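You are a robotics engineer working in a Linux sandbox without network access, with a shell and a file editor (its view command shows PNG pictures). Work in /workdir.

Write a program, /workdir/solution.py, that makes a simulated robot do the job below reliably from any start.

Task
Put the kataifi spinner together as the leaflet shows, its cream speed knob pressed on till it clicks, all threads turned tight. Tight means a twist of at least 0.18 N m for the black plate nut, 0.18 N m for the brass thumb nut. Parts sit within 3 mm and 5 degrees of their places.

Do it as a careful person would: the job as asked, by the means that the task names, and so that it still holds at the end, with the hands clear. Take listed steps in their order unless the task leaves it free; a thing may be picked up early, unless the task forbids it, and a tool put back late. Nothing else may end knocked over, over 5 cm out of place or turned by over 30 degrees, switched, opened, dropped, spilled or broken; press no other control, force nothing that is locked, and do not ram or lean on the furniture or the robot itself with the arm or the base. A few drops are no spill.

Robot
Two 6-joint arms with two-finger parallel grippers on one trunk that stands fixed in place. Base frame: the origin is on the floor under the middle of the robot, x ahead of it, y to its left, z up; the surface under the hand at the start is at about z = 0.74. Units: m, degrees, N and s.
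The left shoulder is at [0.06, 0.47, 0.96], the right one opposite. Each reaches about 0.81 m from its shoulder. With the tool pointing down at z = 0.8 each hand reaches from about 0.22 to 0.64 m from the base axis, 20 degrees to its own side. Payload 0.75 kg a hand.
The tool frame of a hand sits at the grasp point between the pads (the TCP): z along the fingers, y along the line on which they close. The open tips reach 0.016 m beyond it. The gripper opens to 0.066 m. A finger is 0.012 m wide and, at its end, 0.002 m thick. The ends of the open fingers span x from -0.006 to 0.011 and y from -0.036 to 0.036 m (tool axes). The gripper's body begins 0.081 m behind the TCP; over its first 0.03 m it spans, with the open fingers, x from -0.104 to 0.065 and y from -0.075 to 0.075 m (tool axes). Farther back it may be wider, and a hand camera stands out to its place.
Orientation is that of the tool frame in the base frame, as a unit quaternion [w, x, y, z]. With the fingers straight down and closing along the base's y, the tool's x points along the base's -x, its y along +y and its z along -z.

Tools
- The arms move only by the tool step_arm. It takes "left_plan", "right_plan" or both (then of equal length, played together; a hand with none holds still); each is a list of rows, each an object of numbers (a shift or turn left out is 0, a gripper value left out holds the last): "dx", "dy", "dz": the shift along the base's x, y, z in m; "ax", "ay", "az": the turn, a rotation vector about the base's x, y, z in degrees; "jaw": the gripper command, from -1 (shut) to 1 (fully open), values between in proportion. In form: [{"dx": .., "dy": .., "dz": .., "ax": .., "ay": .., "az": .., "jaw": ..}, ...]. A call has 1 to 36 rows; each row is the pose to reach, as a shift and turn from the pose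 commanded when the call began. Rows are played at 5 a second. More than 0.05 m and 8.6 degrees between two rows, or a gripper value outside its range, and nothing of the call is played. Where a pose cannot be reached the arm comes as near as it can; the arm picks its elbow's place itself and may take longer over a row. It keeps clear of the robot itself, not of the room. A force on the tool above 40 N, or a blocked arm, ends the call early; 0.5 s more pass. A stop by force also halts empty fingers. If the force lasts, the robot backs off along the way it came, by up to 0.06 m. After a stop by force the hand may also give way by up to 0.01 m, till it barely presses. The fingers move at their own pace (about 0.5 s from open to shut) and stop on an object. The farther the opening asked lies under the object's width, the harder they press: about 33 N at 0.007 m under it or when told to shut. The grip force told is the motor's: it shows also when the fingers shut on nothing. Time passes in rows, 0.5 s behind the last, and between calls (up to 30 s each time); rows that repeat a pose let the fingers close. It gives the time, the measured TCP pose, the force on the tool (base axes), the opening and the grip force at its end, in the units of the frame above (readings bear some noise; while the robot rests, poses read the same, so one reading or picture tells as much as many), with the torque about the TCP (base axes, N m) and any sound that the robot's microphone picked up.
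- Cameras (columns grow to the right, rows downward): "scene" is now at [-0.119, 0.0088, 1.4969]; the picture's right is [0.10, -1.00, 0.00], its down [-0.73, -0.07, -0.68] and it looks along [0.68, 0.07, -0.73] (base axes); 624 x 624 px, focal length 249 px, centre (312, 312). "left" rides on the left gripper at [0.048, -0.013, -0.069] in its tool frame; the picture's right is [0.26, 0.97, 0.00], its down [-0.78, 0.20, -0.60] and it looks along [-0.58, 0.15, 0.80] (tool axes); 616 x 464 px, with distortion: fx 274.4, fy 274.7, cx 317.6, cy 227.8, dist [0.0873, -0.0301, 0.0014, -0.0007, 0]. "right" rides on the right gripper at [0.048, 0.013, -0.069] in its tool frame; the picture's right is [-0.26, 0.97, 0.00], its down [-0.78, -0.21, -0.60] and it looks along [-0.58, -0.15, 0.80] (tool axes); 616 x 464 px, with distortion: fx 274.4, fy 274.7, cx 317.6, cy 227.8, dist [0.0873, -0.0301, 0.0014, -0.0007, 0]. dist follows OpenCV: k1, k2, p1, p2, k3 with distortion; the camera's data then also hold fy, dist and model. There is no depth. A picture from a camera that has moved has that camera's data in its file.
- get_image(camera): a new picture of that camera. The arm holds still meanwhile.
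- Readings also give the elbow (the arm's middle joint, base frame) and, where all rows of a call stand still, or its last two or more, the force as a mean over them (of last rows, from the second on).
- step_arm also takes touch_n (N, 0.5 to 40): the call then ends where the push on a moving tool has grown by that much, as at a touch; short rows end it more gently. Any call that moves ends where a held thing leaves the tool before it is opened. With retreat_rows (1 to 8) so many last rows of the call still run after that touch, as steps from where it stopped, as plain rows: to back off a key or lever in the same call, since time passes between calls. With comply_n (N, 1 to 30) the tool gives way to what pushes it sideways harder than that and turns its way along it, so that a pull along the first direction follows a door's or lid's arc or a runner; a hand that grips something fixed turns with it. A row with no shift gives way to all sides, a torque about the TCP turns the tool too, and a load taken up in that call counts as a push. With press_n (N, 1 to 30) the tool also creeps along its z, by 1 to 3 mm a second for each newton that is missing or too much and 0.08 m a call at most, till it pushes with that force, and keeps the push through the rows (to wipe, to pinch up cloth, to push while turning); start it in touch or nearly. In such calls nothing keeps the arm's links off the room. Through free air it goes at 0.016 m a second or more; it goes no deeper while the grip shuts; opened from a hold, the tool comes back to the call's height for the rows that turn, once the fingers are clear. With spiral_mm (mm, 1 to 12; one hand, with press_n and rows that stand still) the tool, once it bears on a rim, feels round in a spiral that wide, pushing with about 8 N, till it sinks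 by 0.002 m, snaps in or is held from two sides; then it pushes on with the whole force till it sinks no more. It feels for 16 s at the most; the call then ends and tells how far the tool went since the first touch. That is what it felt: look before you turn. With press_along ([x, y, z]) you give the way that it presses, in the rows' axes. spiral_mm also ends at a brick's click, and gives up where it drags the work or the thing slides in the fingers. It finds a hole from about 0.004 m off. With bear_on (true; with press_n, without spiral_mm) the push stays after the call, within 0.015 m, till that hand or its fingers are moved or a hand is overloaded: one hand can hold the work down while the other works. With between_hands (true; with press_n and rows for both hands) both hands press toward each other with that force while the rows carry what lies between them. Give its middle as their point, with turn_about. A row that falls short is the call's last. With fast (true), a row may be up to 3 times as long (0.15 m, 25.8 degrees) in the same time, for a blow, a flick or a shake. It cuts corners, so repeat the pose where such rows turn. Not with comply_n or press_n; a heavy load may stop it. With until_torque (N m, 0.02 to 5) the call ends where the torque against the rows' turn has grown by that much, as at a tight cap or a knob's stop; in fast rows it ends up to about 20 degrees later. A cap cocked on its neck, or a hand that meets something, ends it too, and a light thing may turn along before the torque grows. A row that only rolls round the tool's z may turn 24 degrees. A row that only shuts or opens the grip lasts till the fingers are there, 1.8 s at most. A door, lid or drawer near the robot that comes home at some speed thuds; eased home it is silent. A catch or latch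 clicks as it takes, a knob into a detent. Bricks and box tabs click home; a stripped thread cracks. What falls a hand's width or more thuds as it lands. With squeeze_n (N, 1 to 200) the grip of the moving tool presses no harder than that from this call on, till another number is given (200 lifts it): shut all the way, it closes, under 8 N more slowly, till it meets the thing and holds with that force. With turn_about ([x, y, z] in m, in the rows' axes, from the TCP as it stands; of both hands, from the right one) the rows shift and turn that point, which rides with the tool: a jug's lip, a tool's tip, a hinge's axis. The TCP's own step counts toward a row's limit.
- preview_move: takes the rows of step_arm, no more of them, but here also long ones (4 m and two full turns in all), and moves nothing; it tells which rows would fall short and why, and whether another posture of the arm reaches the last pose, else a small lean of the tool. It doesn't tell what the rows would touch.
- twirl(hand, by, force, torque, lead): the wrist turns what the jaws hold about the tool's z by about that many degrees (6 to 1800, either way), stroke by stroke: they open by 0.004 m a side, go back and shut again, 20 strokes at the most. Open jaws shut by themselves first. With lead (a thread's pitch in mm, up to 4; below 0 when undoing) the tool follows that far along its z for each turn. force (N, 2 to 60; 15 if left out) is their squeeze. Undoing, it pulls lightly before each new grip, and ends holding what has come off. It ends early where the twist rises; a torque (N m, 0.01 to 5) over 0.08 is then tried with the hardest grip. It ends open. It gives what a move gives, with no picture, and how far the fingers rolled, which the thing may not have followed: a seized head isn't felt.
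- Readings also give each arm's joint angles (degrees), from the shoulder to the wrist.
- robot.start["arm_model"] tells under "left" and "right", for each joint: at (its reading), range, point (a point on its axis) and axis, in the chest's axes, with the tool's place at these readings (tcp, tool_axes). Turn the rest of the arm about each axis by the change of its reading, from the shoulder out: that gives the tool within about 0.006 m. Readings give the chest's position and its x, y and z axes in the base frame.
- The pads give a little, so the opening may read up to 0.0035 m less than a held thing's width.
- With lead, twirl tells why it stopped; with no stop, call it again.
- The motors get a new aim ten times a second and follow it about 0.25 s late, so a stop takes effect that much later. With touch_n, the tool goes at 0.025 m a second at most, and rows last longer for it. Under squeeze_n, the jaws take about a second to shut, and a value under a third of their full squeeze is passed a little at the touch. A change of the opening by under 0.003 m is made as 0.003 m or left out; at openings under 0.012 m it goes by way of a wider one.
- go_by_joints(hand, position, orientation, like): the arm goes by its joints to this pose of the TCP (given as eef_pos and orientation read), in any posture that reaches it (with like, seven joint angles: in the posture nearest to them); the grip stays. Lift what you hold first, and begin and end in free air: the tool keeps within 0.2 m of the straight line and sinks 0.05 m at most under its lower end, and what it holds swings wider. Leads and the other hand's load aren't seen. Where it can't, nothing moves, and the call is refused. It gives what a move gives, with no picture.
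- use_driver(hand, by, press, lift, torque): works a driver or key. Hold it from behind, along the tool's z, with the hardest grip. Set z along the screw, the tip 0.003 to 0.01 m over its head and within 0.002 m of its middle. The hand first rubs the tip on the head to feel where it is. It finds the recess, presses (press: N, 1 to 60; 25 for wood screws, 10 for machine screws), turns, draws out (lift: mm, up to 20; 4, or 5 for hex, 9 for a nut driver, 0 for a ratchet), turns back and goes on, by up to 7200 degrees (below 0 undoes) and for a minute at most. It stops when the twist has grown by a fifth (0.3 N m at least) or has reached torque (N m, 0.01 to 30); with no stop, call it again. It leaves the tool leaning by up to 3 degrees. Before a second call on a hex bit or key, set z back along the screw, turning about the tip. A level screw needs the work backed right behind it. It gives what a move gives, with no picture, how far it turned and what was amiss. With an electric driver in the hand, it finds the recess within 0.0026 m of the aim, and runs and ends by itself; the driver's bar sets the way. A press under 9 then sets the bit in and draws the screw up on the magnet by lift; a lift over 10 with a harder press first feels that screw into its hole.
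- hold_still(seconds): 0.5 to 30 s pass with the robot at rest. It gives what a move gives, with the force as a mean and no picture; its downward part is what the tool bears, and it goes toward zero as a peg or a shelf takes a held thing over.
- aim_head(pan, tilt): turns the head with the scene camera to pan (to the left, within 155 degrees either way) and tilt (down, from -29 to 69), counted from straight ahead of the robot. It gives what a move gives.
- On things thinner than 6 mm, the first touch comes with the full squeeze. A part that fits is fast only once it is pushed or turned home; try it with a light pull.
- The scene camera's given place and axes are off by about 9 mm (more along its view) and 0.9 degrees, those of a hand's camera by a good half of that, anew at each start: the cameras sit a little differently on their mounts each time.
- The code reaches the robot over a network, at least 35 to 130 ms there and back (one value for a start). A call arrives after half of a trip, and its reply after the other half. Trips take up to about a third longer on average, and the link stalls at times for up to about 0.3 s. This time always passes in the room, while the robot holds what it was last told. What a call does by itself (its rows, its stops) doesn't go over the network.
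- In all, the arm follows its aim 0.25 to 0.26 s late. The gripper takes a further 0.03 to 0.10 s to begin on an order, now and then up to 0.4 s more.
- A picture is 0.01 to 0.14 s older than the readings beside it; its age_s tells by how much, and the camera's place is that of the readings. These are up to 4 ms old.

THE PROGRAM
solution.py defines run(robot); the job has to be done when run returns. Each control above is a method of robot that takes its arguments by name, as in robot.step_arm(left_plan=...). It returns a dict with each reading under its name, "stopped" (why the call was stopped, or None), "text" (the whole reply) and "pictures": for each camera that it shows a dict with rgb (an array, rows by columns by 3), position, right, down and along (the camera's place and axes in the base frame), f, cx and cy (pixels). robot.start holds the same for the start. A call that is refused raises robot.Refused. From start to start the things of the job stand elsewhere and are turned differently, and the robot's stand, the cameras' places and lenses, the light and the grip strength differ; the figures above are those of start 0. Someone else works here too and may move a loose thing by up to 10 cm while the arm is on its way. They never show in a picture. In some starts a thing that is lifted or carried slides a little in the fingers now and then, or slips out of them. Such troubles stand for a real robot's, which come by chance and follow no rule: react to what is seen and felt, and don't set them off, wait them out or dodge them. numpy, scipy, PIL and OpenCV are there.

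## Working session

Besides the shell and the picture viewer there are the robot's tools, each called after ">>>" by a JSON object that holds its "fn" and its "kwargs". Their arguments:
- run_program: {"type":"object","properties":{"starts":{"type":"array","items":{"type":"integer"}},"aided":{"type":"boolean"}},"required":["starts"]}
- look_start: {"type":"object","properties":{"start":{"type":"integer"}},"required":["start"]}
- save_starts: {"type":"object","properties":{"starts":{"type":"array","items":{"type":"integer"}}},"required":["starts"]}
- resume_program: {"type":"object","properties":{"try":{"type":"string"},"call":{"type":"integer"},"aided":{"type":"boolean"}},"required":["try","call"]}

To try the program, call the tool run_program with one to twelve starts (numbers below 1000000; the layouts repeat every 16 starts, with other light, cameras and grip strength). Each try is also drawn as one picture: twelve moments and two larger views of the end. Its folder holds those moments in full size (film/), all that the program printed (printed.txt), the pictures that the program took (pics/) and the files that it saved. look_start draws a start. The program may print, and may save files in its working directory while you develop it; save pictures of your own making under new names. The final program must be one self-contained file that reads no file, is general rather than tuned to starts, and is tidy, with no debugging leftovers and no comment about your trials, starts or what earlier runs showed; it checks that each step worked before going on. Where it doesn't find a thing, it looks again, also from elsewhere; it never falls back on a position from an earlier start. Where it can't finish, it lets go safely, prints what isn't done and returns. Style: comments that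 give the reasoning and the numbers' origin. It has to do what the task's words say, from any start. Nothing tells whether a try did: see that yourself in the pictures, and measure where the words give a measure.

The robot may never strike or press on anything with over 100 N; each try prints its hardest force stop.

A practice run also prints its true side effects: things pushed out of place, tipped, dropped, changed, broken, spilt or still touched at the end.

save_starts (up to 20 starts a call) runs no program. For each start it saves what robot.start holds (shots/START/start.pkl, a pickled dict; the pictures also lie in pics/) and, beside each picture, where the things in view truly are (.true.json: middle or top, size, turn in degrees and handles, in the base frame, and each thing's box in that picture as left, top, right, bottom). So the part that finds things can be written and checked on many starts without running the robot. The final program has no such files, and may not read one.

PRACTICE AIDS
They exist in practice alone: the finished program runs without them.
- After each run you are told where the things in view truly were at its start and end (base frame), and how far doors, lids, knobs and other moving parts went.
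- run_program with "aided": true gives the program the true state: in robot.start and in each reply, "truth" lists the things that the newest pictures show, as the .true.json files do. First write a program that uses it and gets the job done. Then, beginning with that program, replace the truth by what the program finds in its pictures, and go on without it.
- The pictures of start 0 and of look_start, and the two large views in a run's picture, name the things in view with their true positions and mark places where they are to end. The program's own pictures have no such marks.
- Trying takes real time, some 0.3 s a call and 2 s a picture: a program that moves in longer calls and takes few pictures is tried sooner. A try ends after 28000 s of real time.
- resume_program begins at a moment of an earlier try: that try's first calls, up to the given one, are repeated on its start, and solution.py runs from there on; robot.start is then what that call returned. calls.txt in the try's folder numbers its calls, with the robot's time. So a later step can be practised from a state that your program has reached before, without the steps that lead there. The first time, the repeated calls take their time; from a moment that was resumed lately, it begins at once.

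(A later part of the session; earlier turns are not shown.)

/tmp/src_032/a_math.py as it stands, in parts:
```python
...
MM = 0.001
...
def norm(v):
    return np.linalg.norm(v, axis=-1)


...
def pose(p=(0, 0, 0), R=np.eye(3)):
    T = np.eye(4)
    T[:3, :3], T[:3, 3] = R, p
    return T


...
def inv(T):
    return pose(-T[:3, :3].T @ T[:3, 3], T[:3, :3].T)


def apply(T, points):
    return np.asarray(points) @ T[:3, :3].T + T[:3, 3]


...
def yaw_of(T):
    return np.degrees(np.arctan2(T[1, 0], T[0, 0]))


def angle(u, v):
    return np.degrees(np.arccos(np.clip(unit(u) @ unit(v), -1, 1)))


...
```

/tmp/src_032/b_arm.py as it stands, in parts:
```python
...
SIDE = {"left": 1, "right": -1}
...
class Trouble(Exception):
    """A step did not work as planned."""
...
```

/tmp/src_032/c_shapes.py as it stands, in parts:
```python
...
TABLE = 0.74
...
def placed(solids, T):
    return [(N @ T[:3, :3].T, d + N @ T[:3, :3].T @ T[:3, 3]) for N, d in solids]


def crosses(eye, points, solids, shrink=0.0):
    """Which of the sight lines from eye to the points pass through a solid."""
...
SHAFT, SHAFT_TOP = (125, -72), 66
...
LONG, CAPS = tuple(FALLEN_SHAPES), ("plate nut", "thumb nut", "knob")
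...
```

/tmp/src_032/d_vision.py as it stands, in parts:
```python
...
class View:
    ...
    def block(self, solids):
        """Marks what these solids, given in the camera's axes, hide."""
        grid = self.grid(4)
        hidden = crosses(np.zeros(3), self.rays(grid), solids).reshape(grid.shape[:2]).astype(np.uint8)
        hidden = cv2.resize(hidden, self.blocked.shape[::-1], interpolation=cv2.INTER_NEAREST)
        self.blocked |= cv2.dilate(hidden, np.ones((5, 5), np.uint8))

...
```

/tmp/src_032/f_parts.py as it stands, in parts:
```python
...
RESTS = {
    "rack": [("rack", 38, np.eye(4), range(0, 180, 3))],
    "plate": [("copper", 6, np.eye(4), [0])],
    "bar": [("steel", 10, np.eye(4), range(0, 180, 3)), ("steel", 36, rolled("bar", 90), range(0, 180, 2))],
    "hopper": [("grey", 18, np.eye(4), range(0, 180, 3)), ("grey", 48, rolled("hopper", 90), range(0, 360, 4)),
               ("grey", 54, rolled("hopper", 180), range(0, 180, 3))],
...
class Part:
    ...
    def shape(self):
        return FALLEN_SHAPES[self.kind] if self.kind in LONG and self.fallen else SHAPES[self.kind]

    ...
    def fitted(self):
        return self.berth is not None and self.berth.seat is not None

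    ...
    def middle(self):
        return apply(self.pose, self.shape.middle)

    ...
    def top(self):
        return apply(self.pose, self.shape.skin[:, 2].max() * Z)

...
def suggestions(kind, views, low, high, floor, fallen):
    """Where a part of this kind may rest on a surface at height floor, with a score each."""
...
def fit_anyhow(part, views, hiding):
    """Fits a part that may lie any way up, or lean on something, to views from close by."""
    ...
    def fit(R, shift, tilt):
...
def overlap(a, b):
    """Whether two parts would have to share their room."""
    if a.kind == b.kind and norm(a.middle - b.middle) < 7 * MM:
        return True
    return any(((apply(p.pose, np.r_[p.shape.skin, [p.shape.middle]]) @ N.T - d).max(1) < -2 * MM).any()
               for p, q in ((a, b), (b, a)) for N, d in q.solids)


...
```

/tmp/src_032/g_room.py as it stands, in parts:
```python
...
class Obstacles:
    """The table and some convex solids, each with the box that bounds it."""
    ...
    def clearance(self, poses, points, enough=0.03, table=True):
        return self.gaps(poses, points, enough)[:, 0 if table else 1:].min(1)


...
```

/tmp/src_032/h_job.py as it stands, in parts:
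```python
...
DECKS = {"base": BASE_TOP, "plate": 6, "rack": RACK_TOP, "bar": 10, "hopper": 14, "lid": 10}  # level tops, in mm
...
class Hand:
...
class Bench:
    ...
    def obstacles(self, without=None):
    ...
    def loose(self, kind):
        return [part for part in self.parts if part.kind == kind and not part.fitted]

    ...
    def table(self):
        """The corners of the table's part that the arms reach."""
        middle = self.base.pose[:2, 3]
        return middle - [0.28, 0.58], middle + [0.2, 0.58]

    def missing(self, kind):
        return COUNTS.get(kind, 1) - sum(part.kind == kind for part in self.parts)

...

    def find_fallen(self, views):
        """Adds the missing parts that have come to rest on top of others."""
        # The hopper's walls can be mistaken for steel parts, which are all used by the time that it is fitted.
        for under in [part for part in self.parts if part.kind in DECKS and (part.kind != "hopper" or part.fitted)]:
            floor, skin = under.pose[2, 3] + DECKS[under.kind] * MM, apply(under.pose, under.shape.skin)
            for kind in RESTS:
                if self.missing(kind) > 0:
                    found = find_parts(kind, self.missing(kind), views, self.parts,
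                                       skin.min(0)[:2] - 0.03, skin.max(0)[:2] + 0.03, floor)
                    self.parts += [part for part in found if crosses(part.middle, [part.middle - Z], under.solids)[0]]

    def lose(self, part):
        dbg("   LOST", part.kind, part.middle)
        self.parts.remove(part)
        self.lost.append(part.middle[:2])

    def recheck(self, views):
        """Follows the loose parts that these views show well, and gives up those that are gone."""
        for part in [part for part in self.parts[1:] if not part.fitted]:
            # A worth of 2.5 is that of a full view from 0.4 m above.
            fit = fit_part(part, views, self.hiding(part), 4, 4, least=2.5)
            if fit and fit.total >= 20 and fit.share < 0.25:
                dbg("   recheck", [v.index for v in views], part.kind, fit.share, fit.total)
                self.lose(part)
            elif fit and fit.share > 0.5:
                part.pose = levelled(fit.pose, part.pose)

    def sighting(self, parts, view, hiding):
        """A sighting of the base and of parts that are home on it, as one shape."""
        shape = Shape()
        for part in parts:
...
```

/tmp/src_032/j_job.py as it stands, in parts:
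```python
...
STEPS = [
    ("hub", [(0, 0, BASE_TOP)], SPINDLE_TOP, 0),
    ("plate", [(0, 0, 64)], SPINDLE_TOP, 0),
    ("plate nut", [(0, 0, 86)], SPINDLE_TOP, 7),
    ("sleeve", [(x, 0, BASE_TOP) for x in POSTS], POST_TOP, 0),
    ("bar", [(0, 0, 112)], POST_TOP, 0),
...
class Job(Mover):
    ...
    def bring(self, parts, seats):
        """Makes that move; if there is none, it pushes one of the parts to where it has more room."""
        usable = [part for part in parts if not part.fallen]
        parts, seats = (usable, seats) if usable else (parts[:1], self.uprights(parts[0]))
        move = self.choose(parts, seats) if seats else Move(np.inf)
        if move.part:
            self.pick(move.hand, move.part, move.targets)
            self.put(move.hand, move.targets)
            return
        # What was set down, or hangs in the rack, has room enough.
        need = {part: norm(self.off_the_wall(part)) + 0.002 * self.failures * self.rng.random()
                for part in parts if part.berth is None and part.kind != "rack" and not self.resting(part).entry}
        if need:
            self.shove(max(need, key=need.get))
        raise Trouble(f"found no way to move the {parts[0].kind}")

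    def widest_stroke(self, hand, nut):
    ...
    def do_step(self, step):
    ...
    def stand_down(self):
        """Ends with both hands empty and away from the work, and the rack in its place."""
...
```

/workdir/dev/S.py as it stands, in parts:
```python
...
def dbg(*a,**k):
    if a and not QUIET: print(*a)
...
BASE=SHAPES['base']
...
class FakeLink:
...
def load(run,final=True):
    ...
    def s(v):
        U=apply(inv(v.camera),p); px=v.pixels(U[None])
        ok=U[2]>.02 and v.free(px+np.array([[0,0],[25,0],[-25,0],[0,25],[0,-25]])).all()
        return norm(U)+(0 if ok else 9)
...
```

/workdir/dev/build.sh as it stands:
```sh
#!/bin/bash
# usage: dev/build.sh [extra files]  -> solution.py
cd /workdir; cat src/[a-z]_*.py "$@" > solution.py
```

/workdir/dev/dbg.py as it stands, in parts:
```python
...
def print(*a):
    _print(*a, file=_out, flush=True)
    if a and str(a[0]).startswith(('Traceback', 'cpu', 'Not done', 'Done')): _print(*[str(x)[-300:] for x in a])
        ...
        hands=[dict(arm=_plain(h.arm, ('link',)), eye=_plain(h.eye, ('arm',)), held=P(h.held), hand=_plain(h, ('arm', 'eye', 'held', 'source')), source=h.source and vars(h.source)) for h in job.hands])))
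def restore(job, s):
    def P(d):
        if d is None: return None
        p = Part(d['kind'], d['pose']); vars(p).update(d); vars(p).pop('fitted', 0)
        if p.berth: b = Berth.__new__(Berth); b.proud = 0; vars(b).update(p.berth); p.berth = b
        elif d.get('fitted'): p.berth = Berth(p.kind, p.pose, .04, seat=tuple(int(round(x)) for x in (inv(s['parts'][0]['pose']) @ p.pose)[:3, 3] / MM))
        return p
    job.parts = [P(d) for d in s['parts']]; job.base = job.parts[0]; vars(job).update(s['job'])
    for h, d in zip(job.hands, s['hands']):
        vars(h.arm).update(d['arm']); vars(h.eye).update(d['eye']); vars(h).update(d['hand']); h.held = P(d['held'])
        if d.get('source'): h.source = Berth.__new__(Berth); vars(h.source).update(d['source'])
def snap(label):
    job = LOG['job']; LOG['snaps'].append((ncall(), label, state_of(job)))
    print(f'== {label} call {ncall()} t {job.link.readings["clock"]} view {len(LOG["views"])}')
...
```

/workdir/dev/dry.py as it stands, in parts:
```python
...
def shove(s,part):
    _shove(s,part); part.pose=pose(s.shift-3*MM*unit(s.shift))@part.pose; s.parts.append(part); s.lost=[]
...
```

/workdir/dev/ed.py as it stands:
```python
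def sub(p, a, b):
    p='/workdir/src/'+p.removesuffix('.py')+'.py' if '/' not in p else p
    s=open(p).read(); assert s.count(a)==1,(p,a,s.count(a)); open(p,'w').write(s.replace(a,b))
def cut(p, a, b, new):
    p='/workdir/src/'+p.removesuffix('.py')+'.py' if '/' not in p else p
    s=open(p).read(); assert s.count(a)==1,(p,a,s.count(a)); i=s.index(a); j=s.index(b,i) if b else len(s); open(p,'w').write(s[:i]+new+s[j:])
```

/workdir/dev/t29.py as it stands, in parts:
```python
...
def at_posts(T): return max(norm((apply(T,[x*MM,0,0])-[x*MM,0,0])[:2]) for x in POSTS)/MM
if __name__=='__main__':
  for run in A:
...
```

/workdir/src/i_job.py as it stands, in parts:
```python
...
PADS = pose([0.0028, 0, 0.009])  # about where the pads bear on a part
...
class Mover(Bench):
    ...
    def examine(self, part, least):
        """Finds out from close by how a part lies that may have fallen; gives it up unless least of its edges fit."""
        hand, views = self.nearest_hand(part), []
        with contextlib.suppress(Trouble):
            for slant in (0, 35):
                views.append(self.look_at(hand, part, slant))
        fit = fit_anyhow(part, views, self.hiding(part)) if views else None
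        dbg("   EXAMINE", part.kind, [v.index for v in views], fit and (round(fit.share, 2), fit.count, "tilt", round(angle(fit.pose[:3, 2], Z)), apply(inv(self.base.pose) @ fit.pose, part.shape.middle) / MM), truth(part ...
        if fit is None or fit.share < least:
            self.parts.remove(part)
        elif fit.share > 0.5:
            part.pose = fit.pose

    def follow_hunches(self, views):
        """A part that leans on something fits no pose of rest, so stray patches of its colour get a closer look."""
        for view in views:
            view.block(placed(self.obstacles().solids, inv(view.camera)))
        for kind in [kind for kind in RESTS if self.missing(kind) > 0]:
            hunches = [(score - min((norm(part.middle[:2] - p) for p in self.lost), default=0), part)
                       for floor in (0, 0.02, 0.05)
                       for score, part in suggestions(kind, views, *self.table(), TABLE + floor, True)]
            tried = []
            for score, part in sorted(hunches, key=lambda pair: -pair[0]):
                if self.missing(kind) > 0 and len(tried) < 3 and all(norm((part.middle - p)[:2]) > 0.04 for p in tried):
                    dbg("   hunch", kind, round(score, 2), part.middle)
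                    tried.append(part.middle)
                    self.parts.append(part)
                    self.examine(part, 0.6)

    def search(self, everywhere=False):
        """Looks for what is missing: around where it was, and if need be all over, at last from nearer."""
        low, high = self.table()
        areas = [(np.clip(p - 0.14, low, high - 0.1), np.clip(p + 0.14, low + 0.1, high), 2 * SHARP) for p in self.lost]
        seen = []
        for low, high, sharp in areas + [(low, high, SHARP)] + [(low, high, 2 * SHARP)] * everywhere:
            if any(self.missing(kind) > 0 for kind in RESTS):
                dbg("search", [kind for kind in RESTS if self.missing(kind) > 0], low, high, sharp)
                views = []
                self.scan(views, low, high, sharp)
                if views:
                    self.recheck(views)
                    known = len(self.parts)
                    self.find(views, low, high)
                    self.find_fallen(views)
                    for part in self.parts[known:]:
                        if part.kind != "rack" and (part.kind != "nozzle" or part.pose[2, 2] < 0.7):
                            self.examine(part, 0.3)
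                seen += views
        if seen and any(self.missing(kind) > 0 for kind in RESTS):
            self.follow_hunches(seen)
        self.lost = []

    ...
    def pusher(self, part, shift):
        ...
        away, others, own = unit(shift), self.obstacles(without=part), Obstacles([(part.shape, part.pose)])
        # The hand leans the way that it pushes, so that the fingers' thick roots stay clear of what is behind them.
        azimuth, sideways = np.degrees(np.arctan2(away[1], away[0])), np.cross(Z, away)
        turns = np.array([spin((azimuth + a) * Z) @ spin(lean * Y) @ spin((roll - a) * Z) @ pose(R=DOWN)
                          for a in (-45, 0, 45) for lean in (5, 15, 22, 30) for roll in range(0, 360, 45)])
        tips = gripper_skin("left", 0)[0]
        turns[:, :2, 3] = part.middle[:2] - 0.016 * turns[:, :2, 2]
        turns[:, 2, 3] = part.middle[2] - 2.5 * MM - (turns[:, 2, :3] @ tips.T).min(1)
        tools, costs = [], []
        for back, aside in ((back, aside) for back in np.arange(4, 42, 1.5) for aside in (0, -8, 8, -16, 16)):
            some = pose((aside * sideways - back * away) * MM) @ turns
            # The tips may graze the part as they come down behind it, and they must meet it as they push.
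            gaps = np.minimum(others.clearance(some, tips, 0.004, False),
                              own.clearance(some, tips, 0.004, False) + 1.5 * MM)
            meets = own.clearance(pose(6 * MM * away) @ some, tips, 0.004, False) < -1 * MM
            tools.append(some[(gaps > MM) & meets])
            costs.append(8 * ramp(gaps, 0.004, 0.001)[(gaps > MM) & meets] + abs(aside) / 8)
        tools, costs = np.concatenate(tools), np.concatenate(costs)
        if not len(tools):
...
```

```bash
cd /workdir/dev; export OMP_NUM_THREADS=1; cat > t37.py <<'EOF'
from S import *
import re,collections
D=collections.defaultdict(list)
for f in sorted(glob.glob('/workdir/runs/032_*/dbg.txt')+glob.glob('/workdir/runs/027_*/dbg.txt')):
    T=open(f).read().split('\n'); kind=None; ats=[]
    for k,l in enumerate(T):
        if l.startswith('== over'): kind=l[8:].split(' call')[0]; ats=[]
        elif l.startswith('      at'): ats.append([float(x) for x in re.findall(r'-?[\d.]+',l.split(']')[0])])
        elif l.startswith('== after') and ats:
            nx=[x for x in T[k+1:k+12] if x.startswith(('   SEAT','choose','==','TROUBLE','   LOST'))]
            if nx and nx[0].startswith('   SEAT'):
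                a,b=ats[-1],ats[-2]; D[kind].append((norm(a[:2]),a[2],norm(b[:2]),b[2]))
                if norm(a[:2])>4 or a[2]<-4: print(f.split('/')[-2][4:],kind,b[:3],a[:3],nx[0][8:70])
            ats=[]
for k,v in D.items(): v=np.array(v); print(f'{k:10}',len(v),'side',np.percentile(v[:,0],[50,95,100]),'before',np.percentile(v[:,2],[50,95,100]),'z',np.percentile(v[:,1],[0,5,50]))
L=load('032_start111')
for idx in ((182,184),(184,185),(186,188),(215,217)):
    V=[L['view'](i) for i in idx]; p=Part('knob',L['base']@pose(np.array([*SHAFT,53])*MM)); t0=time.time(); f=fit_anyhow(p,V,BASE and placed(BASE.solids,L['base']))
    print(idx,round(f.share,2),f.count,round(angle(f.pose[:3,2],Z)),apply(inv(L['base'])@f.pose,p.shape.middle)/MM,time.time()-t0)
EOF
python t37.py
```

```text
start64 nozzle [0.8, -0.4, -0.4] [31.1, -0.7, 16.7] nozzle 95 0.81 13 [ 0.1 -0.  -0.2  0.6  0.3 -0. ] TRUE(87,-0,8
start65 nozzle [1.0, 0.1, 1.8] [31.1, 0.5, 19.4] nozzle 107 1.0 16 [ 0.1  0.3 -0.   0.4  0.  -0. ] TRUE(-61,0,8
start65 nozzle [1.8, -0.7, -4.9] [29.2, -0.6, 7.2] nozzle 113 0.93 14 [-0.1 -0.5 -0.8  1.5 -0.5 -0. ] TRUE(62,-1,
start67 nozzle [0.7, 0.9, -0.2] [32.1, 1.2, 15.9] nozzle 136 0.82 18 [ 0.1  0.3  0.4 -1.3 -0.  -0. ] TRUE(34,0,8
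start67 nozzle [-0.2, -0.5, 1.1] [30.6, -0.5, 18.9] nozzle 142 0.94 15 [ 0.  -0.2 -0.6  1.8  0.  -0. ] TRUE(87,-2,
start67 nozzle [-0.4, -0.4, 3.2] [23.7, -0.5, 11.2] nozzle 148 0.96 22 [ 0.3 -0.1  0.6 -0.1  0.5  0. ] TRUE(60,1,8
start67 nozzle [-1.0, 1.0, 2.1] [45.4, 1.4, 50.7] nozzle 191 0.91 21 [ 0.1  0.2  0.5 -0.2 -0.1  0. ] TRUE(-62,0,
start68 nozzle [1.5, -1.6, 0.3] [28.3, -2.1, 11.9] nozzle 94 0.91 21 [ 0.2 -0.2  1.1  0.9  0.5 -0. ] TRUE(86,0,88
start68 nozzle [0.4, -1.5, 0.6] [27.6, -1.7, 11.6] nozzle 100 1.0 23 [ 0.3 -0.   0.4  1.   0.5 -0. ] TRUE(36,1,88
start68 nozzle [1.9, -1.3, 0.3] [32.0, -1.4, 17.8] nozzle 148 0.94 15 [ 0.1 -0.3  0.2  0.5  0.2 -0. ] TRUE(61,-1,
start69 nozzle [1.8, -0.8, -0.2] [32.8, -1.0, 16.6] nozzle 95 0.93 14 [ 0.1 -0.3 -0.2  1.   0.2 -0. ] TRUE(-87,-0,
start70 nozzle [2.8, 0.2, -2.8] [30.0, 0.0, 8.7] nozzle 112 0.96 22 [ 0.3 -0.   0.6 -0.9  0.3  0. ] TRUE(-36,1,
start71 hub [-3.2, -0.1, -0.4] [-5.2, -0.2, -1.3] hub 34 0.83 52 [-0.1 -0.2 -0.8 -0.  -0.4 -0.3] TRUE(0,-1,50.0)
start72 nozzle [2.7, -1.2, 3.4] [-24.7, -0.0, 14.0] nozzle 152 0.38 8 [-0.  -0.1  0.6  0.8 -0.1 -0. ] TRUE(-62,1,8
start73 nozzle [-2.9, 0.8, 2.7] [-5.0, 0.5, 0.9] nozzle 156 0.87 20 [-0.3  0.4  1.  -1.3 -1.2  0. ] TRUE(87,2,8
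start73 nozzle [0.8, -0.7, 2.0] [30.3, -0.8, 19.5] nozzle 162 0.87 20 [ 0.2 -0.2 -0.1  0.4  0.3 -0. ] TRUE(-61,-1
start73 nozzle [-1.5, -1.7, 0.6] [46.3, -1.5, 48.9] nozzle 209 0.74 17 [ 0.4  0.4 -0.2 -1.4  0.6 -0. ] TRUE(62,1,8
start103 hub [-2.1, 0.3, 0.4] [-5.9, -0.4, -0.9] hub 35 0.78 50 [ 0.1 -0.1 -0.8  0.2 -0.9 -0.3] 
start106 nozzle [-3.7, 2.3, 0.8] [-3.5, 2.2, 1.0] nozzle 101 0.65 15 [-0.1  0.3  2.3 -0.4 -0.2 -0. ] 
start108 nozzle [-1.6, -0.8, 0.7] [-4.0, -0.5, -0.8] nozzle 125 0.96 22 [-0.3 -0.1  1.2  0.3 -0.5 -0. ] 
start109 nozzle [-5.6, 1.6, -0.7] [-5.6, 1.6, -0.7] nozzle 112 0.78 18 [-0.3  0.5  1.2 -1.2 -0.8  0. ] 
start111 knob [4.1, -4.3, 2.4] [1.4, -4.6, -6.2] knob 182 0.09 3 [-0.1 -0.   7.8 -0.   0.  -0. ] 
hub        24 side [2.15 4.89 5.91] before [2.13 3.12 3.2 ] z [-1.3 -1.1 -0.5]
plate      24 side [1.   1.57 1.64] before [1.2  1.81 2.5 ] z [0.   0.13 0.65]
plate nut  24 side [0.62 1.45 1.5 ] before [0.71 1.33 1.5 ] z [6.7 6.8 7.1]
sleeve     47 side [1.06 2.09 3.  ] before [1.4  3.44 4.11] z [-1.3  -0.17  0.5 ]
bar        23 side [1.12 1.83 1.86] before [1.1  2.26 3.16] z [0.1  0.21 0.8 ]
nozzle     138 side [ 1.79 30.68 46.32] before [1.7  3.14 5.82] z [-1.5   0.09  0.9 ]
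hopper     23 side [1.   1.33 1.56] before [1.43 3.45 3.91] z [-0.4 -0.3  0.1]
thumb nut  46 side [0.5  1.42 3.65] before [0.45 1.64 3.49] z [4.1  7.33 7.8 ]
lid        23 side [1.2  2.47 3.54] before [1.43 2.38 2.72] z [-1.6  -1.37 -0.5 ]
knob       24 side [0.79 1.69 4.81] before [0.84 1.68 5.94] z [-6.2  -0.57  0.15]
(182, 184) 0.2 13 0 [130.57 -76.78  62.5 ] 0.966522216796875
(184, 185) 0.14 9 90 [131.13 -76.78  66.8 ] 0.9072096347808838
(186, 188) 0.12 8 90 [122.81 -68.49  67.52] 0.766960620880127
(215, 217) 0.14 9 90 [124.86 -70.25  67.96] 0.8383488655090332
```

```bash
cd /workdir; sed -n 205,242p src/f_parts.py | cut -c1-160; cat dev/drop.py | head -50; cat dev/resume.py
```

```text
def shows_bore(cap, view):
    """Whether a cap nut or the knob stands on its head: its dark bore then shows on top."""
    top = cap.middle + cap.shape.middle
    circles = (view.pixels(apply(inv(view.camera), top + r * MM * circle(16))) for r in (1.5, 6.5))
    bore, ring = (np.median(view.sample(view.image, pixels).sum(-1)) for pixels in circles)
    dbg("   bore", cap.kind, round(bore), round(ring))
    return bore < 0.6 * ring


def overlap(a, b):
    """Whether two parts would have to share their room."""
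    if a.kind == b.kind and norm(a.middle - b.middle) < 7 * MM:
        return True
    return any(((apply(p.pose, np.r_[p.shape.skin, [p.shape.middle]]) @ N.T - d).max(1) < -2 * MM).any()
               for p, q in ((a, b), (b, a)) for N, d in q.solids)


def find_parts(kind, count, views, known, low, high, floor=TABLE, fallen=True):
    """Up to count parts of a kind that the views show, other than the known ones."""
    hiding = [solid for part in known for solid in part.solids]
    scored = []
    for score, part in suggestions(kind, views, low, high, floor, fallen):
        if any(overlap(part, other) for other in known):
            continue
        trials = [part]
        if kind == "nozzle":  # its two ends are alike in the coarse plan
            trials.append(Part(kind, pose(part.middle) @ spin(180 * Z) @ pose(-part.middle) @ part.pose))
        fits = [fit for trial in trials if (fit := fit_part(trial, views, hiding, 8 if kind == "hopper" else 4))]
        if fits:
            fit = max(fits, key=lambda f: f.share)
            part.pose = fit.pose
            scored.append((score * fit.share, part))
    found = []
    for score, part in sorted(scored, key=lambda pair: -pair[0]):
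        if score > SURE.get(kind, 0.3) and len(found) < count and not any(overlap(part, other) for other in found):
            found.append(part)
    return found


def dev_run(robot):
    job = Job(robot); job.survey(); job.search(everywhere=True); snap('surveyed')
    seed = int(job.base.pose[0, 3] * 1e7); rng = np.random.default_rng(seed)
    kinds = ['hopper', 'lid', 'bar', 'hopper', 'bar', 'lid']
    for n, kind in enumerate(kinds):
        try:
            job.failures = 0; job.recover(); move = Move(np.inf)
            for attempt in range(6):
                parts = [p for p in job.loose(kind)]; part = parts[rng.integers(len(parts))]
                if kind in ('nozzle', 'plate') or (n > 2 or attempt > 3):
                    toward = unit((job.base.pose[:3, 3] - part.middle) * [1, 1, 0])
                    berths = [Berth(kind, pose(toward * (norm((job.base.pose[:3, 3] - part.middle)[:2]) - rng.uniform(.17, .24)) + rng.normal(0, .015, 3) * [1, 1, 0] + (TABLE + .09 - part.middle[2]) * Z) @ pose(part.middle) @ spin(rng.normal(0, [5, 5, 40])) @ pose(-part.middle) @ part.pose, rise=.005) for _ in range(3)]; how = 'level'
                else:
                    tilt = rng.uniform(84, 90) if kind in LONG else rng.uniform(60, 125)
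                    rest = rolled(kind, tilt) if kind in LONG else raised(spin(tilt * Y) @ pose(-part.shape.middle), .02)
                    berths = [Berth(kind, raised(T @ rest, .058 + .003 * attempt), rise=.005, how='fallen') for T in job.handy_spots(part, 30)[::3]]; how = f'tilt {tilt:.0f}'
                move = job.direct([part], berths)
                if move.part: break
            if not move.part: print('NO DROP', kind); continue
            job.pick(move.hand, part, berths); job.carry(move.hand, berths)
            move.hand.arm.set_opening(FULL_OPENING); job.lost.append(move.hand.arm.tool[:2, 3]); move.hand.hold(None)
            print('DROPPED', kind, how); snap('dropped ' + kind)
        except MISHAPS as e:
            print('DROP FAILED', kind, e); continue
        upset, t0 = True, job.link.readings['clock']
        for k in range(9):
            try:
                if upset: job.recover(); upset = False
                if job.lost: job.search()
                elif job.missing(kind) > 0:
                    job.search(everywhere=True)
                    if job.missing(kind) > 0: print('RESULT', kind, how, 'NOT FOUND'); break
                else:
                    part = [p for p in job.parts if p.kind == kind][-1]
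                    if part.fallen: job.bring([part], [])
                    else:
                        job.inspect(job.nearest_hand(part), part)
                        print('RESULT', kind, how, 'tilt', round(angle(part.pose[:3, 2], Z)), (apply(inv(job.base.pose), part.middle) / MM).round(), truth(part)[:44], 'steps', k, 't', round(job.link.readings['clock'] - t0)); break
            except MISHAPS as e:
                job.failures += 1; upset = True; dbg('TROUBLE', e, '' if isinstance(e, Trouble) else _tb.format_exc(), snap='trouble')
        else: print('RESULT', kind, how, 'GAVE UP')
"""usage: resume.py RUN CALL [extra files]: builds solution.py with the snapshot taken at that call"""
import sys,pickle,zlib,base64,glob
run,call=sys.argv[1],int(sys.argv[2])
L=pickle.load(open(f'/workdir/runs/{run}/log.pkl','rb'))
c,label,s=[x for x in L['snaps'] if x[0]==call][0]
src=''.join(open(f).read() for f in sorted(glob.glob('/workdir/src/[a-z]_*.py')))
src+=f"\nCALL0 = {c}\nSNAP = {base64.b64encode(zlib.compress(pickle.dumps(s)))!r}\n"+''.join(open(f).read() for f in ['/workdir/dev/dbg.py']+sys.argv[3:])
open('/workdir/solution.py','w').write(src); print('resume',run,c,label)
```

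```bash
cd /workdir/dev; export OMP_NUM_THREADS=1; cat > e7.py <<'EOF'
from ed import *
cut('h_job.py','''    def find_fallen(self, views):''','''    def lose(self, part):''','''    def decks(self):
        """The parts on which others can come to rest, each with the corners and the height of its level top."""
        # The hopper's walls can be mistaken for steel parts, which are all used by the time that it is fitted.
        for under in [part for part in self.parts if part.kind in DECKS and (part.kind != "hopper" or part.fitted)]:
            skin = apply(under.pose, under.shape.skin)[:, :2]
            yield under, (skin.min(0) - 0.03, skin.max(0) + 0.03, under.pose[2, 3] + DECKS[under.kind] * MM)

    def find_fallen(self, views):
        """Adds the missing parts that have come to rest on top of others."""
        for under, deck in self.decks():
            for kind in RESTS:
                if self.missing(kind) > 0:
                    found = find_parts(kind, self.missing(kind), views, self.parts, *deck)
                    self.parts += [part for part in found if is_over(part, under)]

''')
sub('f_parts.py','''def find_parts(''','''def is_over(part, under):
    return crosses(part.middle, [part.middle - Z], under.solids)[0]


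def find_parts(''')
cut('i_job.py','''        for view in views:
            view.block(placed(self.obstacles()''','''    def search(''','''        hunches = {kind: [(score, part) for under, deck in self.decks()
                          for score, part in suggestions(kind, views, *deck, True) if is_over(part, under)
                          and not any(overlap(part, other) for other in self.parts[1:] if other is not under)]
                   for kind in RESTS if self.missing(kind) > 0}
        for view in views:
            view.block(placed(self.obstacles().solids, inv(view.camera)))
        for kind, found in hunches.items():
            for floor in (0, 0.02, 0.05):
                found += suggestions(kind, views, *self.table(), TABLE + floor, True)
            # The nearer to where it was lost, the likelier: 0.1 m counts as a fifth of a full match.
            found.sort(key=lambda pair: 2 * min((norm(pair[1].middle[:2] - p) for p in self.lost), default=0) - pair[0])
            tried = []
            for score, part in found:
                if self.missing(kind) > 0 and len(tried) < 4 and all(norm(part.middle - p) > 0.04 for p in tried):
                    dbg("   hunch", kind, round(score, 2), part.middle)
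                    tried.append(part.middle)
                    self.parts.append(part)
                    self.examine(part, 0.6)

''')
sub('i_job.py','''        if fit is None or fit.share < least:
            self.parts.remove(part)
        elif fit.share > 0.5:
            part.pose = fit.pose
''','''        if fit and fit.share > 0.5:
            part.pose = fit.pose
        twins = [other for other in self.parts if other.kind == part.kind and other is not part]
        if fit is None or fit.share < least or any(norm(part.middle - twin.middle) < 7 * MM for twin in twins):
            self.parts.remove(part)
''')
EOF
python e7.py; cat > t38.py <<'EOF'
from S import *
import S as _S
G=vars(_S); G['truth']=lambda p:''
src=open('dbg.py').read(); exec(src[src.index('def restore'):src.index('def snap(')],G)
def dbg(*a,**k):
    if a: print(*a)
G['dbg']=dbg
def at(run,call):
    L=load(run); st=[s for s in L['snaps'] if s[0]<=call][-1][2]
    job=Job.__new__(Job); job.link=None; job.hands=[Hand(None,x) for x in SIDE]; job.rng=np.random.default_rng(0); G['restore'](job,st); return L,job
if __name__=='__main__':
  for lo,hi,lost in ((190,209,1),(219,258,0),(268,283,0)):
    L,job=at('032_start111',1369); job.lost=job.lost[:lost]; job.examine=lambda p,l:job.parts.remove(p)
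    t0=time.time(); job.follow_hunches([L['view'](i) for i in range(lo,hi)]); print(time.time()-t0)
EOF
python t38.py
```

```text
   hunch knob 0.72 [0.61 0.14 0.8 ]
   hunch knob 0.48 [0.52 0.11 0.89]
   hunch knob 0.39 [0.56 0.08 0.89]
   hunch knob 0.31 [0.53 0.08 0.81]
6.100376129150391
   hunch knob 0.67 [0.61 0.15 0.8 ]
   hunch knob 0.55 [ 0.39 -0.58  0.76]
   hunch knob 0.47 [ 0.53 -0.58  0.75]
   hunch knob 0.47 [ 0.56 -0.13  0.89]
11.609187841415405
   hunch knob 0.75 [0.61 0.15 0.8 ]
   hunch knob 0.56 [ 0.39 -0.58  0.75]
   hunch knob 0.52 [ 0.44 -0.09  0.8 ]
   hunch knob 0.5 [ 0.54 -0.58  0.75]
5.669843912124634
```

```bash
cd /workdir/dev; export OMP_NUM_THREADS=1; cat > t39.py <<'EOF'
from t38 import *
L,job=at('032_start109',296); off,root,M=L['arms']['right']; a=job.hands[1].arm
class K: pass
a.link=K()
for n in range(284,300):
    name,kw,r=L['calls'][n]
    if 'right_eef_pos' not in r: continue
    a.link.readings=r; p=apply(inv(job.base.pose)@a.tool,PADS[:3,3])/MM
    pl=kw.get('right_plan'); print(n+1,name,len(pl) if pl else '',pl[0].get('jaw','') if pl else '',{k:v for k,v in kw.items() if k in('until_torque','fast')},p.round(1),r['right_opening'],r['right_grip_force'],r['right_force'],r['right_torque'],r['stopped'])
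EOF
python t39.py; grep -c . ../runs/032_start109/calls.txt; for s in 106 103 104; do grep -A7 -B6 "TROUBLE" ../runs/032_start$s/dbg.txt | grep -v "   base\|wider" | cut -c1-130 | head -32; echo; done
```

```text
285 step_arm 1 0.16969696969696968 {} [-0.4  0.  97.7] 0.0389 0.1 [-4.8, -3.9, 0.2] [-0.04, 0.15, 0.12] None
286 step_arm 15  {'fast': True} [ -1.    1.  104.5] 0.0389 0.0 [-8.9, -8.1, 0.7] [-0.14, 0.05, -0.1] None
287 step_arm 4  {'fast': True} [ -0.5   0.1 104.3] 0.0389 0.0 [-16.1, -16.3, -0.6] [0.07, -0.05, -0.16] None
288 go_by_joints   {} [-0.1 -0.4 94.9] 0.0389 0.0 [5.8, 5.4, 1.8] [0.04, 0.01, -0.12] None
289 step_arm 1 -1.0 {} [ 0.1 -0.4 94.1] 0.0282 33.0 [14.8, 15.1, 6.1] [-0.18, 0.13, -0.01] None
290 step_arm 30  {'until_torque': 0.3} [ 0.7 -0.2 94.1] 0.0283 33.1 [-7.7, -9.8, -4.6] [0.23, 0.06, 0.36] None
291 step_arm 8  {'until_torque': 0.3} [-0.1 -0.9 95.2] 0.0283 32.9 [-17.3, -18.3, -4.6] [0.21, -0.17, 0.65] None
292 step_arm 1 0.16969696969696968 {} [-2.3  1.  98.4] 0.0384 0.1 [4.1, 3.9, 1.1] [-0.04, 0.14, 0.05] None
293 step_arm 15  {'fast': True} [ -1.4  -0.  104.4] 0.0384 0.1 [-16.7, -14.4, -0.5] [0.03, -0.15, -0.11] None
294 step_arm 4  {'fast': True} [ -0.4   0.3 104.7] 0.0384 0.2 [-16.0, -15.9, -0.7] [0.01, -0.13, -0.09] None
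295 go_by_joints   {} [-0.  -0.8 93. ] 0.0384 0.1 [7.8, 8.6, 2.7] [-0.15, 0.03, -0.1] None
296 step_arm 1 -1.0 {} [ 0.1 -1.  92.7] 0.0313 33.1 [5.3, 5.2, 1.9] [-0.06, 0.07, 0.05] None
297 step_arm 1 0.19090909090909092 {} [ 0.5 -1.1 92.5] 0.0394 0.0 [5.9, 6.5, 1.7] [0.0, 0.12, -0.06] None
298 step_arm 7  {} [  0.2  -0.4 146.3] 0.0394 0.0 [-16.4, -16.0, -2.5] [0.09, -0.05, 0.17] None
299 step_arm 1 1.0 {} [  0.4  -0.2 146.8] 0.066 0.0 [-9.4, -9.6, -0.6] [0.07, 0.0, 0.11] None
300 step_arm 6  {} [ 22.4   0.6 155.6] 0.066 0.1 [16.3, 14.0, -0.3] [-0.13, 0.06, -0.05] None
1192
== over nozzle call 703 t 1158.3 view 108
      at [-0.4  1.5 31.8  0.2  0.2 -0.2] [2.7, 0.7, 3.5]
      at [-2.2  1.3  0.5  0.2  0.9  0. ] [0.7, -0.4, 7.2]
   in hand 108 0.29 11 [-0.4 -0.   0.2 -0.   0.4  0.1]
      at [-2.2  1.3  0.5  0.2  0.9  0. ] [0.7, -0.4, 7.2]
== trouble call 710 t 1168.1 view 109
TROUBLE the nozzle had not gone home 
Trying again: the nozzle had not gone home.
   SEAT nozzle 109 0.65 15 [-0.1  0.3  2.1 -0.2 -0.2  0. ] 
== after nozzle call 715 t 1173.8 view 110
choose nozzle 9.6 ('left', 'rack', 'aside')
   confirm 110 (0.95, 100, array([-0. , -0.5,  0.4,  0. ,  0. , -0. ]))
pick rack left 0.2 lean 15 cam low [-57.  43.  79. -11.  45.  41.] 64

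== after bar call 485 t 803.2 view 82
choose bar inf None
   confirm 82 (0.98, 119, array([-0. , -0.1,  0.2,  0. , -0. , -0. ]))
shove bar right 0.031 [ -0. -31.   0.] [ 11.  53.  69.  25.  77. -89.] [ 8.  35.5  6.1]
   LOST bar [ 0.5  -0.33  0.74]
== trouble call 499 t 829.8 view 83
TROUBLE found no way to move the bar 
Trying again: found no way to move the bar.
search ['bar'] [ 0.36 -0.47] [ 0.64 -0.19] 8
   EXAMINE bar [91, 92] (0.95, 242, 'tilt', 1, array([221.88, -14.9 ,   4.63])) 
== after bar call 529 t 861.1 view 93
choose bar 3.3 ('right', 'bar', 'direct')
   confirm 93 (1.0, 119, array([-0. ,  0.1,  0.4, -0. ,  0.1, -0. ]))
pick bar right 3.3 lean 20 cam high [  19.   30.  113.  -21.   19. -139.] 56

   confirm 35 (0.79, 78, array([ 0. , -0. ,  0.3,  0. , -0.1, -0.1]))
pick plate left 1.8 lean 20 cam low [  2.  49.  74. -11.  39.  28.] 49
   confirm 36 (0.87, 60, array([ 0.2, -0. ,  0. ,  0.1, -0. ,  0.1]))
   closed 0.0309 32.7 [-0.  -0.4  0.3  0.1  0.1  0.1]
   >> 143 240.9 step_arm stopped in row 6 (left hand): the held thing left the tool; the commanded pose is now the measured one
== trouble call 143 t 240.9 view 37
TROUBLE stopped in row 6 (left hand): the held thing left the tool; the commanded pose is now the measured one 
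Trying again: stopped in row 6 (left hand): the held thing left the tool; the commanded pose is now the measured one.
   SLIPPED plate 0.0 [0.65 0.47 0.79]
search ['plate'] [0.51 0.33] [0.71 0.61] 8
   EXAMINE plate [42, 43] (0.81, 162, 'tilt', 0, array([-392.88,  140.09,   11.12])) 
== after plate call 165 t 267.7 view 44
choose plate 2.1 ('left', 'plate', 'direct')
   confirm 44 (0.78, 77, array([-0.4,  0.1,  0.1, -0. ,  0. ,  0.7]))
--
== after bar call 468 t 843.0 view 81
choose bar inf None
   confirm 81 (0.98, 138, array([ 0. ,  0.4,  0.3,  0. , -0.1,  0.1]))
shove bar right 0.031 [ -0. -31.   0.] [ 40.  44.  84.   3.  30. 128.] [-8.  28.   3.7]
   LOST bar [ 0.5  -0.13  0.74]
== trouble call 482 t 867.2 view 82
TROUBLE found no way to move the bar 
Trying again: found no way to move the bar.
search ['bar'] [ 0.36 -0.27] [0.64 0.01] 8
   recheck [83, 84, 85, 86, 87, 88, 89, 90, 91, 92, 93, 95, 96, 97, 98, 99, 100, 101, 102, 103, 104, 105] lid 0.0851063829787234 9
   LOST lid [ 0.52 -0.3   0.75]
   EXAMINE bar [106, 107] (0.95, 287, 'tilt', 0, array([219.5 , -16.41,   5.19])) 
   EXAMINE lid [] None 
search ['lid'] [ 0.23 -0.51] [0.71 0.65] 4
```

```bash
cd /workdir/dev; export OMP_NUM_THREADS=1; cat > e7.py <<'EOF'
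from ed import *
sub('j_job.py','''        if need:
            self.shove(max(need, key=need.get))
        raise Trouble(f"found no way to move the {parts[0].kind}")
''','''        if not need:
            raise Trouble(f"found no way to move the {parts[0].kind}")
        self.shove(max(need, key=need.get))
        raise Trouble(f"the {parts[0].kind} first had to be pushed to where there is room")
''')
EOF
python e7.py; grep -l crack ../runs/*/dbg.txt; cat slip.py; cat > t40.py <<'EOF'
from t38 import *
L,job=at('029_start81',1145)
for p in job.parts: print(p.kind,p.fitted,(apply(inv(job.base.pose),p.middle)/MM).round(),round(angle(p.pose[:3,2],Z)),round(yaw_of(inv(job.base.pose)@p.pose)))
print(job.base.pose[:3,3])
EOF
python t40.py; python dry.py 029_start81:1145
```

```text
class _Late(Exception): pass
_T0, _call2, _carry2 = _tm.time(), Link.call, Mover.carry
def _carry(self, hand, targets):
    rng = LOG.setdefault('rng', np.random.default_rng(int(self.base.pose[0, 3] * 1e7)))
    p = {'nozzle': .08, 'rack': .05}.get(hand.held.kind, .28 if hand.held.kind in LONG else .13)
    LOG['armed'] = rng.random() < p and LOG.get('drops', 0) < 4 and self.failures == 0
    try: return _carry2(self, hand, targets)
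    finally: LOG['armed'] = False
def _slipping(self, name, **a):
    if _tm.time() - _T0 > 5400: raise _Late
    for hand in LOG['job'].hands if LOG.get('armed') and name == 'step_arm' and len(a) == 1 else ():
        key = hand.name + '_plan'
        if hand.held and len(a.get(key, ())) > 3:
            LOG['armed'] = False; LOG['drops'] = LOG.get('drops', 0) + 1
            k = LOG['rng'].integers(0, min(len(a[key]), 14)); rows = [dict(r) for r in a[key][:k + 3]]
            for r in rows[k:]: r['jaw'] = 1
            _call2(self, name, **{key: rows}); dbg('DROPPED', hand.held.kind, hand.arm.tool[:3, 3])
            return dict(_call2(self, name, **{key: [{'jaw': -1}]}), stopped='test drop')
    return _call2(self, name, **a)
Link.call, Mover.carry = _slipping, _carry
def dev_run(robot):
    try: _run(robot)
    except _Late: print('TIME LIMIT')
base False [ 0.  0. 76.] 0 0
lid False [444.  13.  14.] 0 93
thumb nut False [ 348. -216.   13.] 0 88
nozzle False [-276. -183.    5.] 82 16
hub True [ 0. -0. 57.] 0 180
plate True [ 0. -0. 75.] 0 180
plate nut True [ 0.  1. 95.] 0 -120
sleeve True [-140.    0.   81.] 0 140
sleeve True [140.   0.  81.] 0 -130
nozzle False [ 109. -161.    7.] 82 -73
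rack False [-341.   -6.   19.] 0 180
knob False [ 514. -161.   10.] 0 148
nozzle False [-325. -107.    6.] 82 -13
nozzle False [ 431. -217.    6.] 82 -112
bar False [  58. -131.    9.] 0 -179
hopper False [342.  67.  28.] 0 -93
nozzle False [-486. -121.    6.] 82 -106
thumb nut False [584.  79.  12.] 0 -132
nozzle False [-408. -185.    6.] 82 -164
[0.51 0.1  0.74]
Trying again: cannot get at the bar.
Trying again: cannot get at the bar.
Trying again: cannot get at the bar.
Trying again: cannot get at the bar.
Trying again: cannot get at the bar.
Trying again: cannot get at the bar.
Trying again: cannot get at the bar.
Trying again: cannot get at the bar.
Trying again: cannot get at the bar.
Trying again: cannot get at the bar.
029_start81:1145 81:1145 <cannot get at the bar > <cannot get at the bar > <cannot get at the bar > <cannot get at the bar > hoR <cannot get at the bar > <cannot get at the bar > <cannot get at the bar > <cannot get at the bar > <cannot get at the bar > <cannot get at the bar > <cannot get at the bar > ^^^^^^^^^^
  File "/workdir/src/j_job.py", line 374, in do_step
    if not self.advance(*step):
           ~~~~~~~~~~~~^^^^^^^
  File "/workdir/src/j_job.py", line 362, in advance
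    self.bring(self.loose(kind), seats)
    ~~~~~~~~~~^^^^^^^^^^^^^^^^^^^^^^^^^
  File "/workdir/src/j_job.py", line 199, in bring
    self.shove(max(need, key=need.get))
    ~~~~~~~~~~^^^^^^^^^^^^^^^^^^^^^^^^^
  File "/workdir/dev/dry.py", line 64, in shove
    _shove(s,part); part.pose=pose(s.shift-3*MM*unit(s.shift))@part.pose; s.parts.append(part); s.lost=[]
    ~~~~~~^^^^^^^^
  File "/workdir/src/i_job.py", line 466, in shove
    raise Trouble(f"cannot get at the {part.kind}")
S.Trouble: cannot get at the bar
 sim 80 cpu 56
```

```bash
cd /workdir/dev; export OMP_NUM_THREADS=1; cat > e7.py <<'EOF'
from ed import *
sub('i_job.py','''        tools, costs = [], []
        for back, aside in ((back, aside) for back in np.arange(4, 42, 1.5) for aside in (0, -8, 8, -16, 16)):
''','''        # A long part that lies along a wall can still be swung out by an end that juts past it.
        asides = [0, -8, 8, -16, 16] + [-85, 85, -115, 115, -140, 140] * (part.kind in LONG)
        tools, costs = [], []
        for back, aside in ((back, aside) for back in np.arange(4, 42, 1.5) for aside in asides):
''')
EOF
python e7.py; (python dry.py 029_start81:1145 & python dry.py 5; wait)
```

```text
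Trying again: the bar first had to be pushed to where there is room.
029_start81:1145 81:1145 shove:R0.037 <the bar first had to be pushed to where there is room > baL raL | noL noL noL noL noR raL noL raL | hoR hoL | thR tighten:R90 thR thL tighten:L240 | liR liL | knR press:right0.6/20 | sim 999 cpu 38
5 19 huR | plL plR | plR tighten:R150 | slL slL slR | baR | noL noL noR noR noR raL noR raL | hoR | thR tighten:R240 thR thL tighten:L100 | liR | knR press:right0.6/15 | sim 1296 cpu 53
```

```bash
cd /workdir; cat > dev/only.py <<'EOF'

def dev_run(robot):
    job = Job(robot); job.search()
    job.do_step(STEPS[4]); job.stand_down(); print('Done: bar')
EOF
python dev/resume.py 029_start81 1145 dev/only.py
```

```text
resume 029_start81 1145 trouble
```

>>> {"fn": "resume_program", "kwargs": {"try": "029_start81", "call": 1145, "aided": true}}

```text
start 81: the program ran to its end; ended at 2194 s after 236 calls; force stops 0; side effects: ks rack was pushed out of place; picture: runs/033_start81/film.png
truly, at the start (base frame, m): spinner base middle [0.511, 0.095, 0.815], turned -88.0 degrees; black drive hub middle [0.469, 0.396, 0.747], turned 49.0 degrees; copper hot plate middle [0.652, 0.469, 0.751], turned -19.0 degrees; spacer sleeve middle [0.462, 0.568, 0.771], turned 96.0 degrees; spacer sleeve middle [0.396, 0.382, 0.771], turned 42.0 degrees; brass nozzle middle [0.353, 0.224, 0.745], turned 75.0 degrees; brass nozzle middle [0.318, 0.364, 0.746], turned 18.0 degrees; brass nozzle middle [0.285, -0.06, 0.746], turned 70.0 degrees; brass nozzle middle [0.378, -0.016, 0.746], turned -38.0 degrees; brass nozzle middle [0.38, 0.302, 0.745], turned -39.0 degrees; brass nozzle middle [0.305, 0.286, 0.746], turned 67.0 degrees; nozzle bar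 middle [0.444, -0.134, 0.745], turned -2.0 degrees; white batter hopper middle [0.576, -0.213, 0.768], turned -1.0 degrees; hopper lid middle [0.539, -0.348, 0.754], turned -175.0 degrees; black plate nut middle [0.337, 0.434, 0.749], turned 152.0 degrees; brass thumb nut middle [0.336, -0.204, 0.752], turned -68.0 degrees
truly, at the end (base frame, m): spinner base middle [0.511, 0.095, 0.815], turned -88.0 degrees; copper hot plate middle [0.511, 0.095, 0.815], turned -90.0 degrees; spacer sleeve middle [0.516, -0.045, 0.821], turned 119.0 degrees; spacer sleeve middle [0.506, 0.235, 0.821], turned 54.0 degrees; brass nozzle middle [0.392, 0.415, 0.745], turned 167.0 degrees; brass nozzle middle [0.318, 0.364, 0.746], turned 18.0 degrees; brass nozzle middle [0.309, -0.344, 0.745], turned 72.0 degrees; brass nozzle middle [0.308, -0.016, 0.745], turned -58.0 degrees; brass nozzle middle [0.311, 0.496, 0.745], turned 20.0 degrees; brass nozzle middle [0.373, 0.576, 0.746], turned 77.0 degrees; nozzle bar middle [0.511, 0.094, 0.857], turned -88.0 degrees; white batter hopper middle [0.588, -0.246, 0.768], turned -1.0 degrees; hopper lid middle [0.539, -0.348, 0.754], turned -175.0 degrees; black plate nut middle [0.511, 0.095, 0.835], turned -136.0 degrees; brass thumb nut middle [0.61, -0.486, 0.752], turned -48.0 degrees; brass thumb nut middle [0.306, -0.261, 0.752], turned -4.0 degrees
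Done: bar
cpu 41 pictures 59
```

```bash
cd /workdir; grep -E "^(shove|pick|TROUBLE|choose|search)" runs/033_start81/dbg.txt | cut -c1-120; cd dev; cat > t40.py <<'EOF'
from t38 import *
L,job=at('033_start81',99999); rack=job.loose('rack')[0]
print('home',job.rack_home[:3,3]); o=Obstacles([(rack.shape,job.rack_home)])
for p in job.parts[1:]:
    g=o.clearance(p.pose,p.shape.skin,.05,False)[0]
    if g<.02: print(p.kind,p.middle,round(g*1000))
EOF
python t40.py; cd ..; bash dev/build.sh dev/dbg.py; cp -r src /tmp/src_034
```

```text
choose bar inf None
shove bar right 0.037 [-37.  -2.   0.] [ 47.  42.  87.   1.  36. -47.] [-115.   -31.     4.6]
TROUBLE the bar first had to be pushed to where there is room 
search ['bar'] [ 0.25 -0.11] [0.53 0.17] 8
search ['nozzle'] [ 0.23 -0.48] [0.71 0.68] 4
choose bar inf None
shove bar left 0.037 [-37.   3.   0.] [-61.  46.  83.  40.  41. -85.] [  0.  -32.5   6.5]
TROUBLE the bar first had to be pushed to where there is room 
search ['bar'] [ 0.24 -0.1 ] [0.52 0.18] 8
search ['nozzle'] [ 0.23 -0.48] [0.71 0.68] 4
choose bar 6.6 ('left', 'bar', 'direct')
pick bar left 6.4 lean 15 cam low [ -55.   60.   51.   -2.   84. -139.] 48
home [0.33 0.1  0.74]
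nozzle [ 0.31 -0.01  0.75] -7
```

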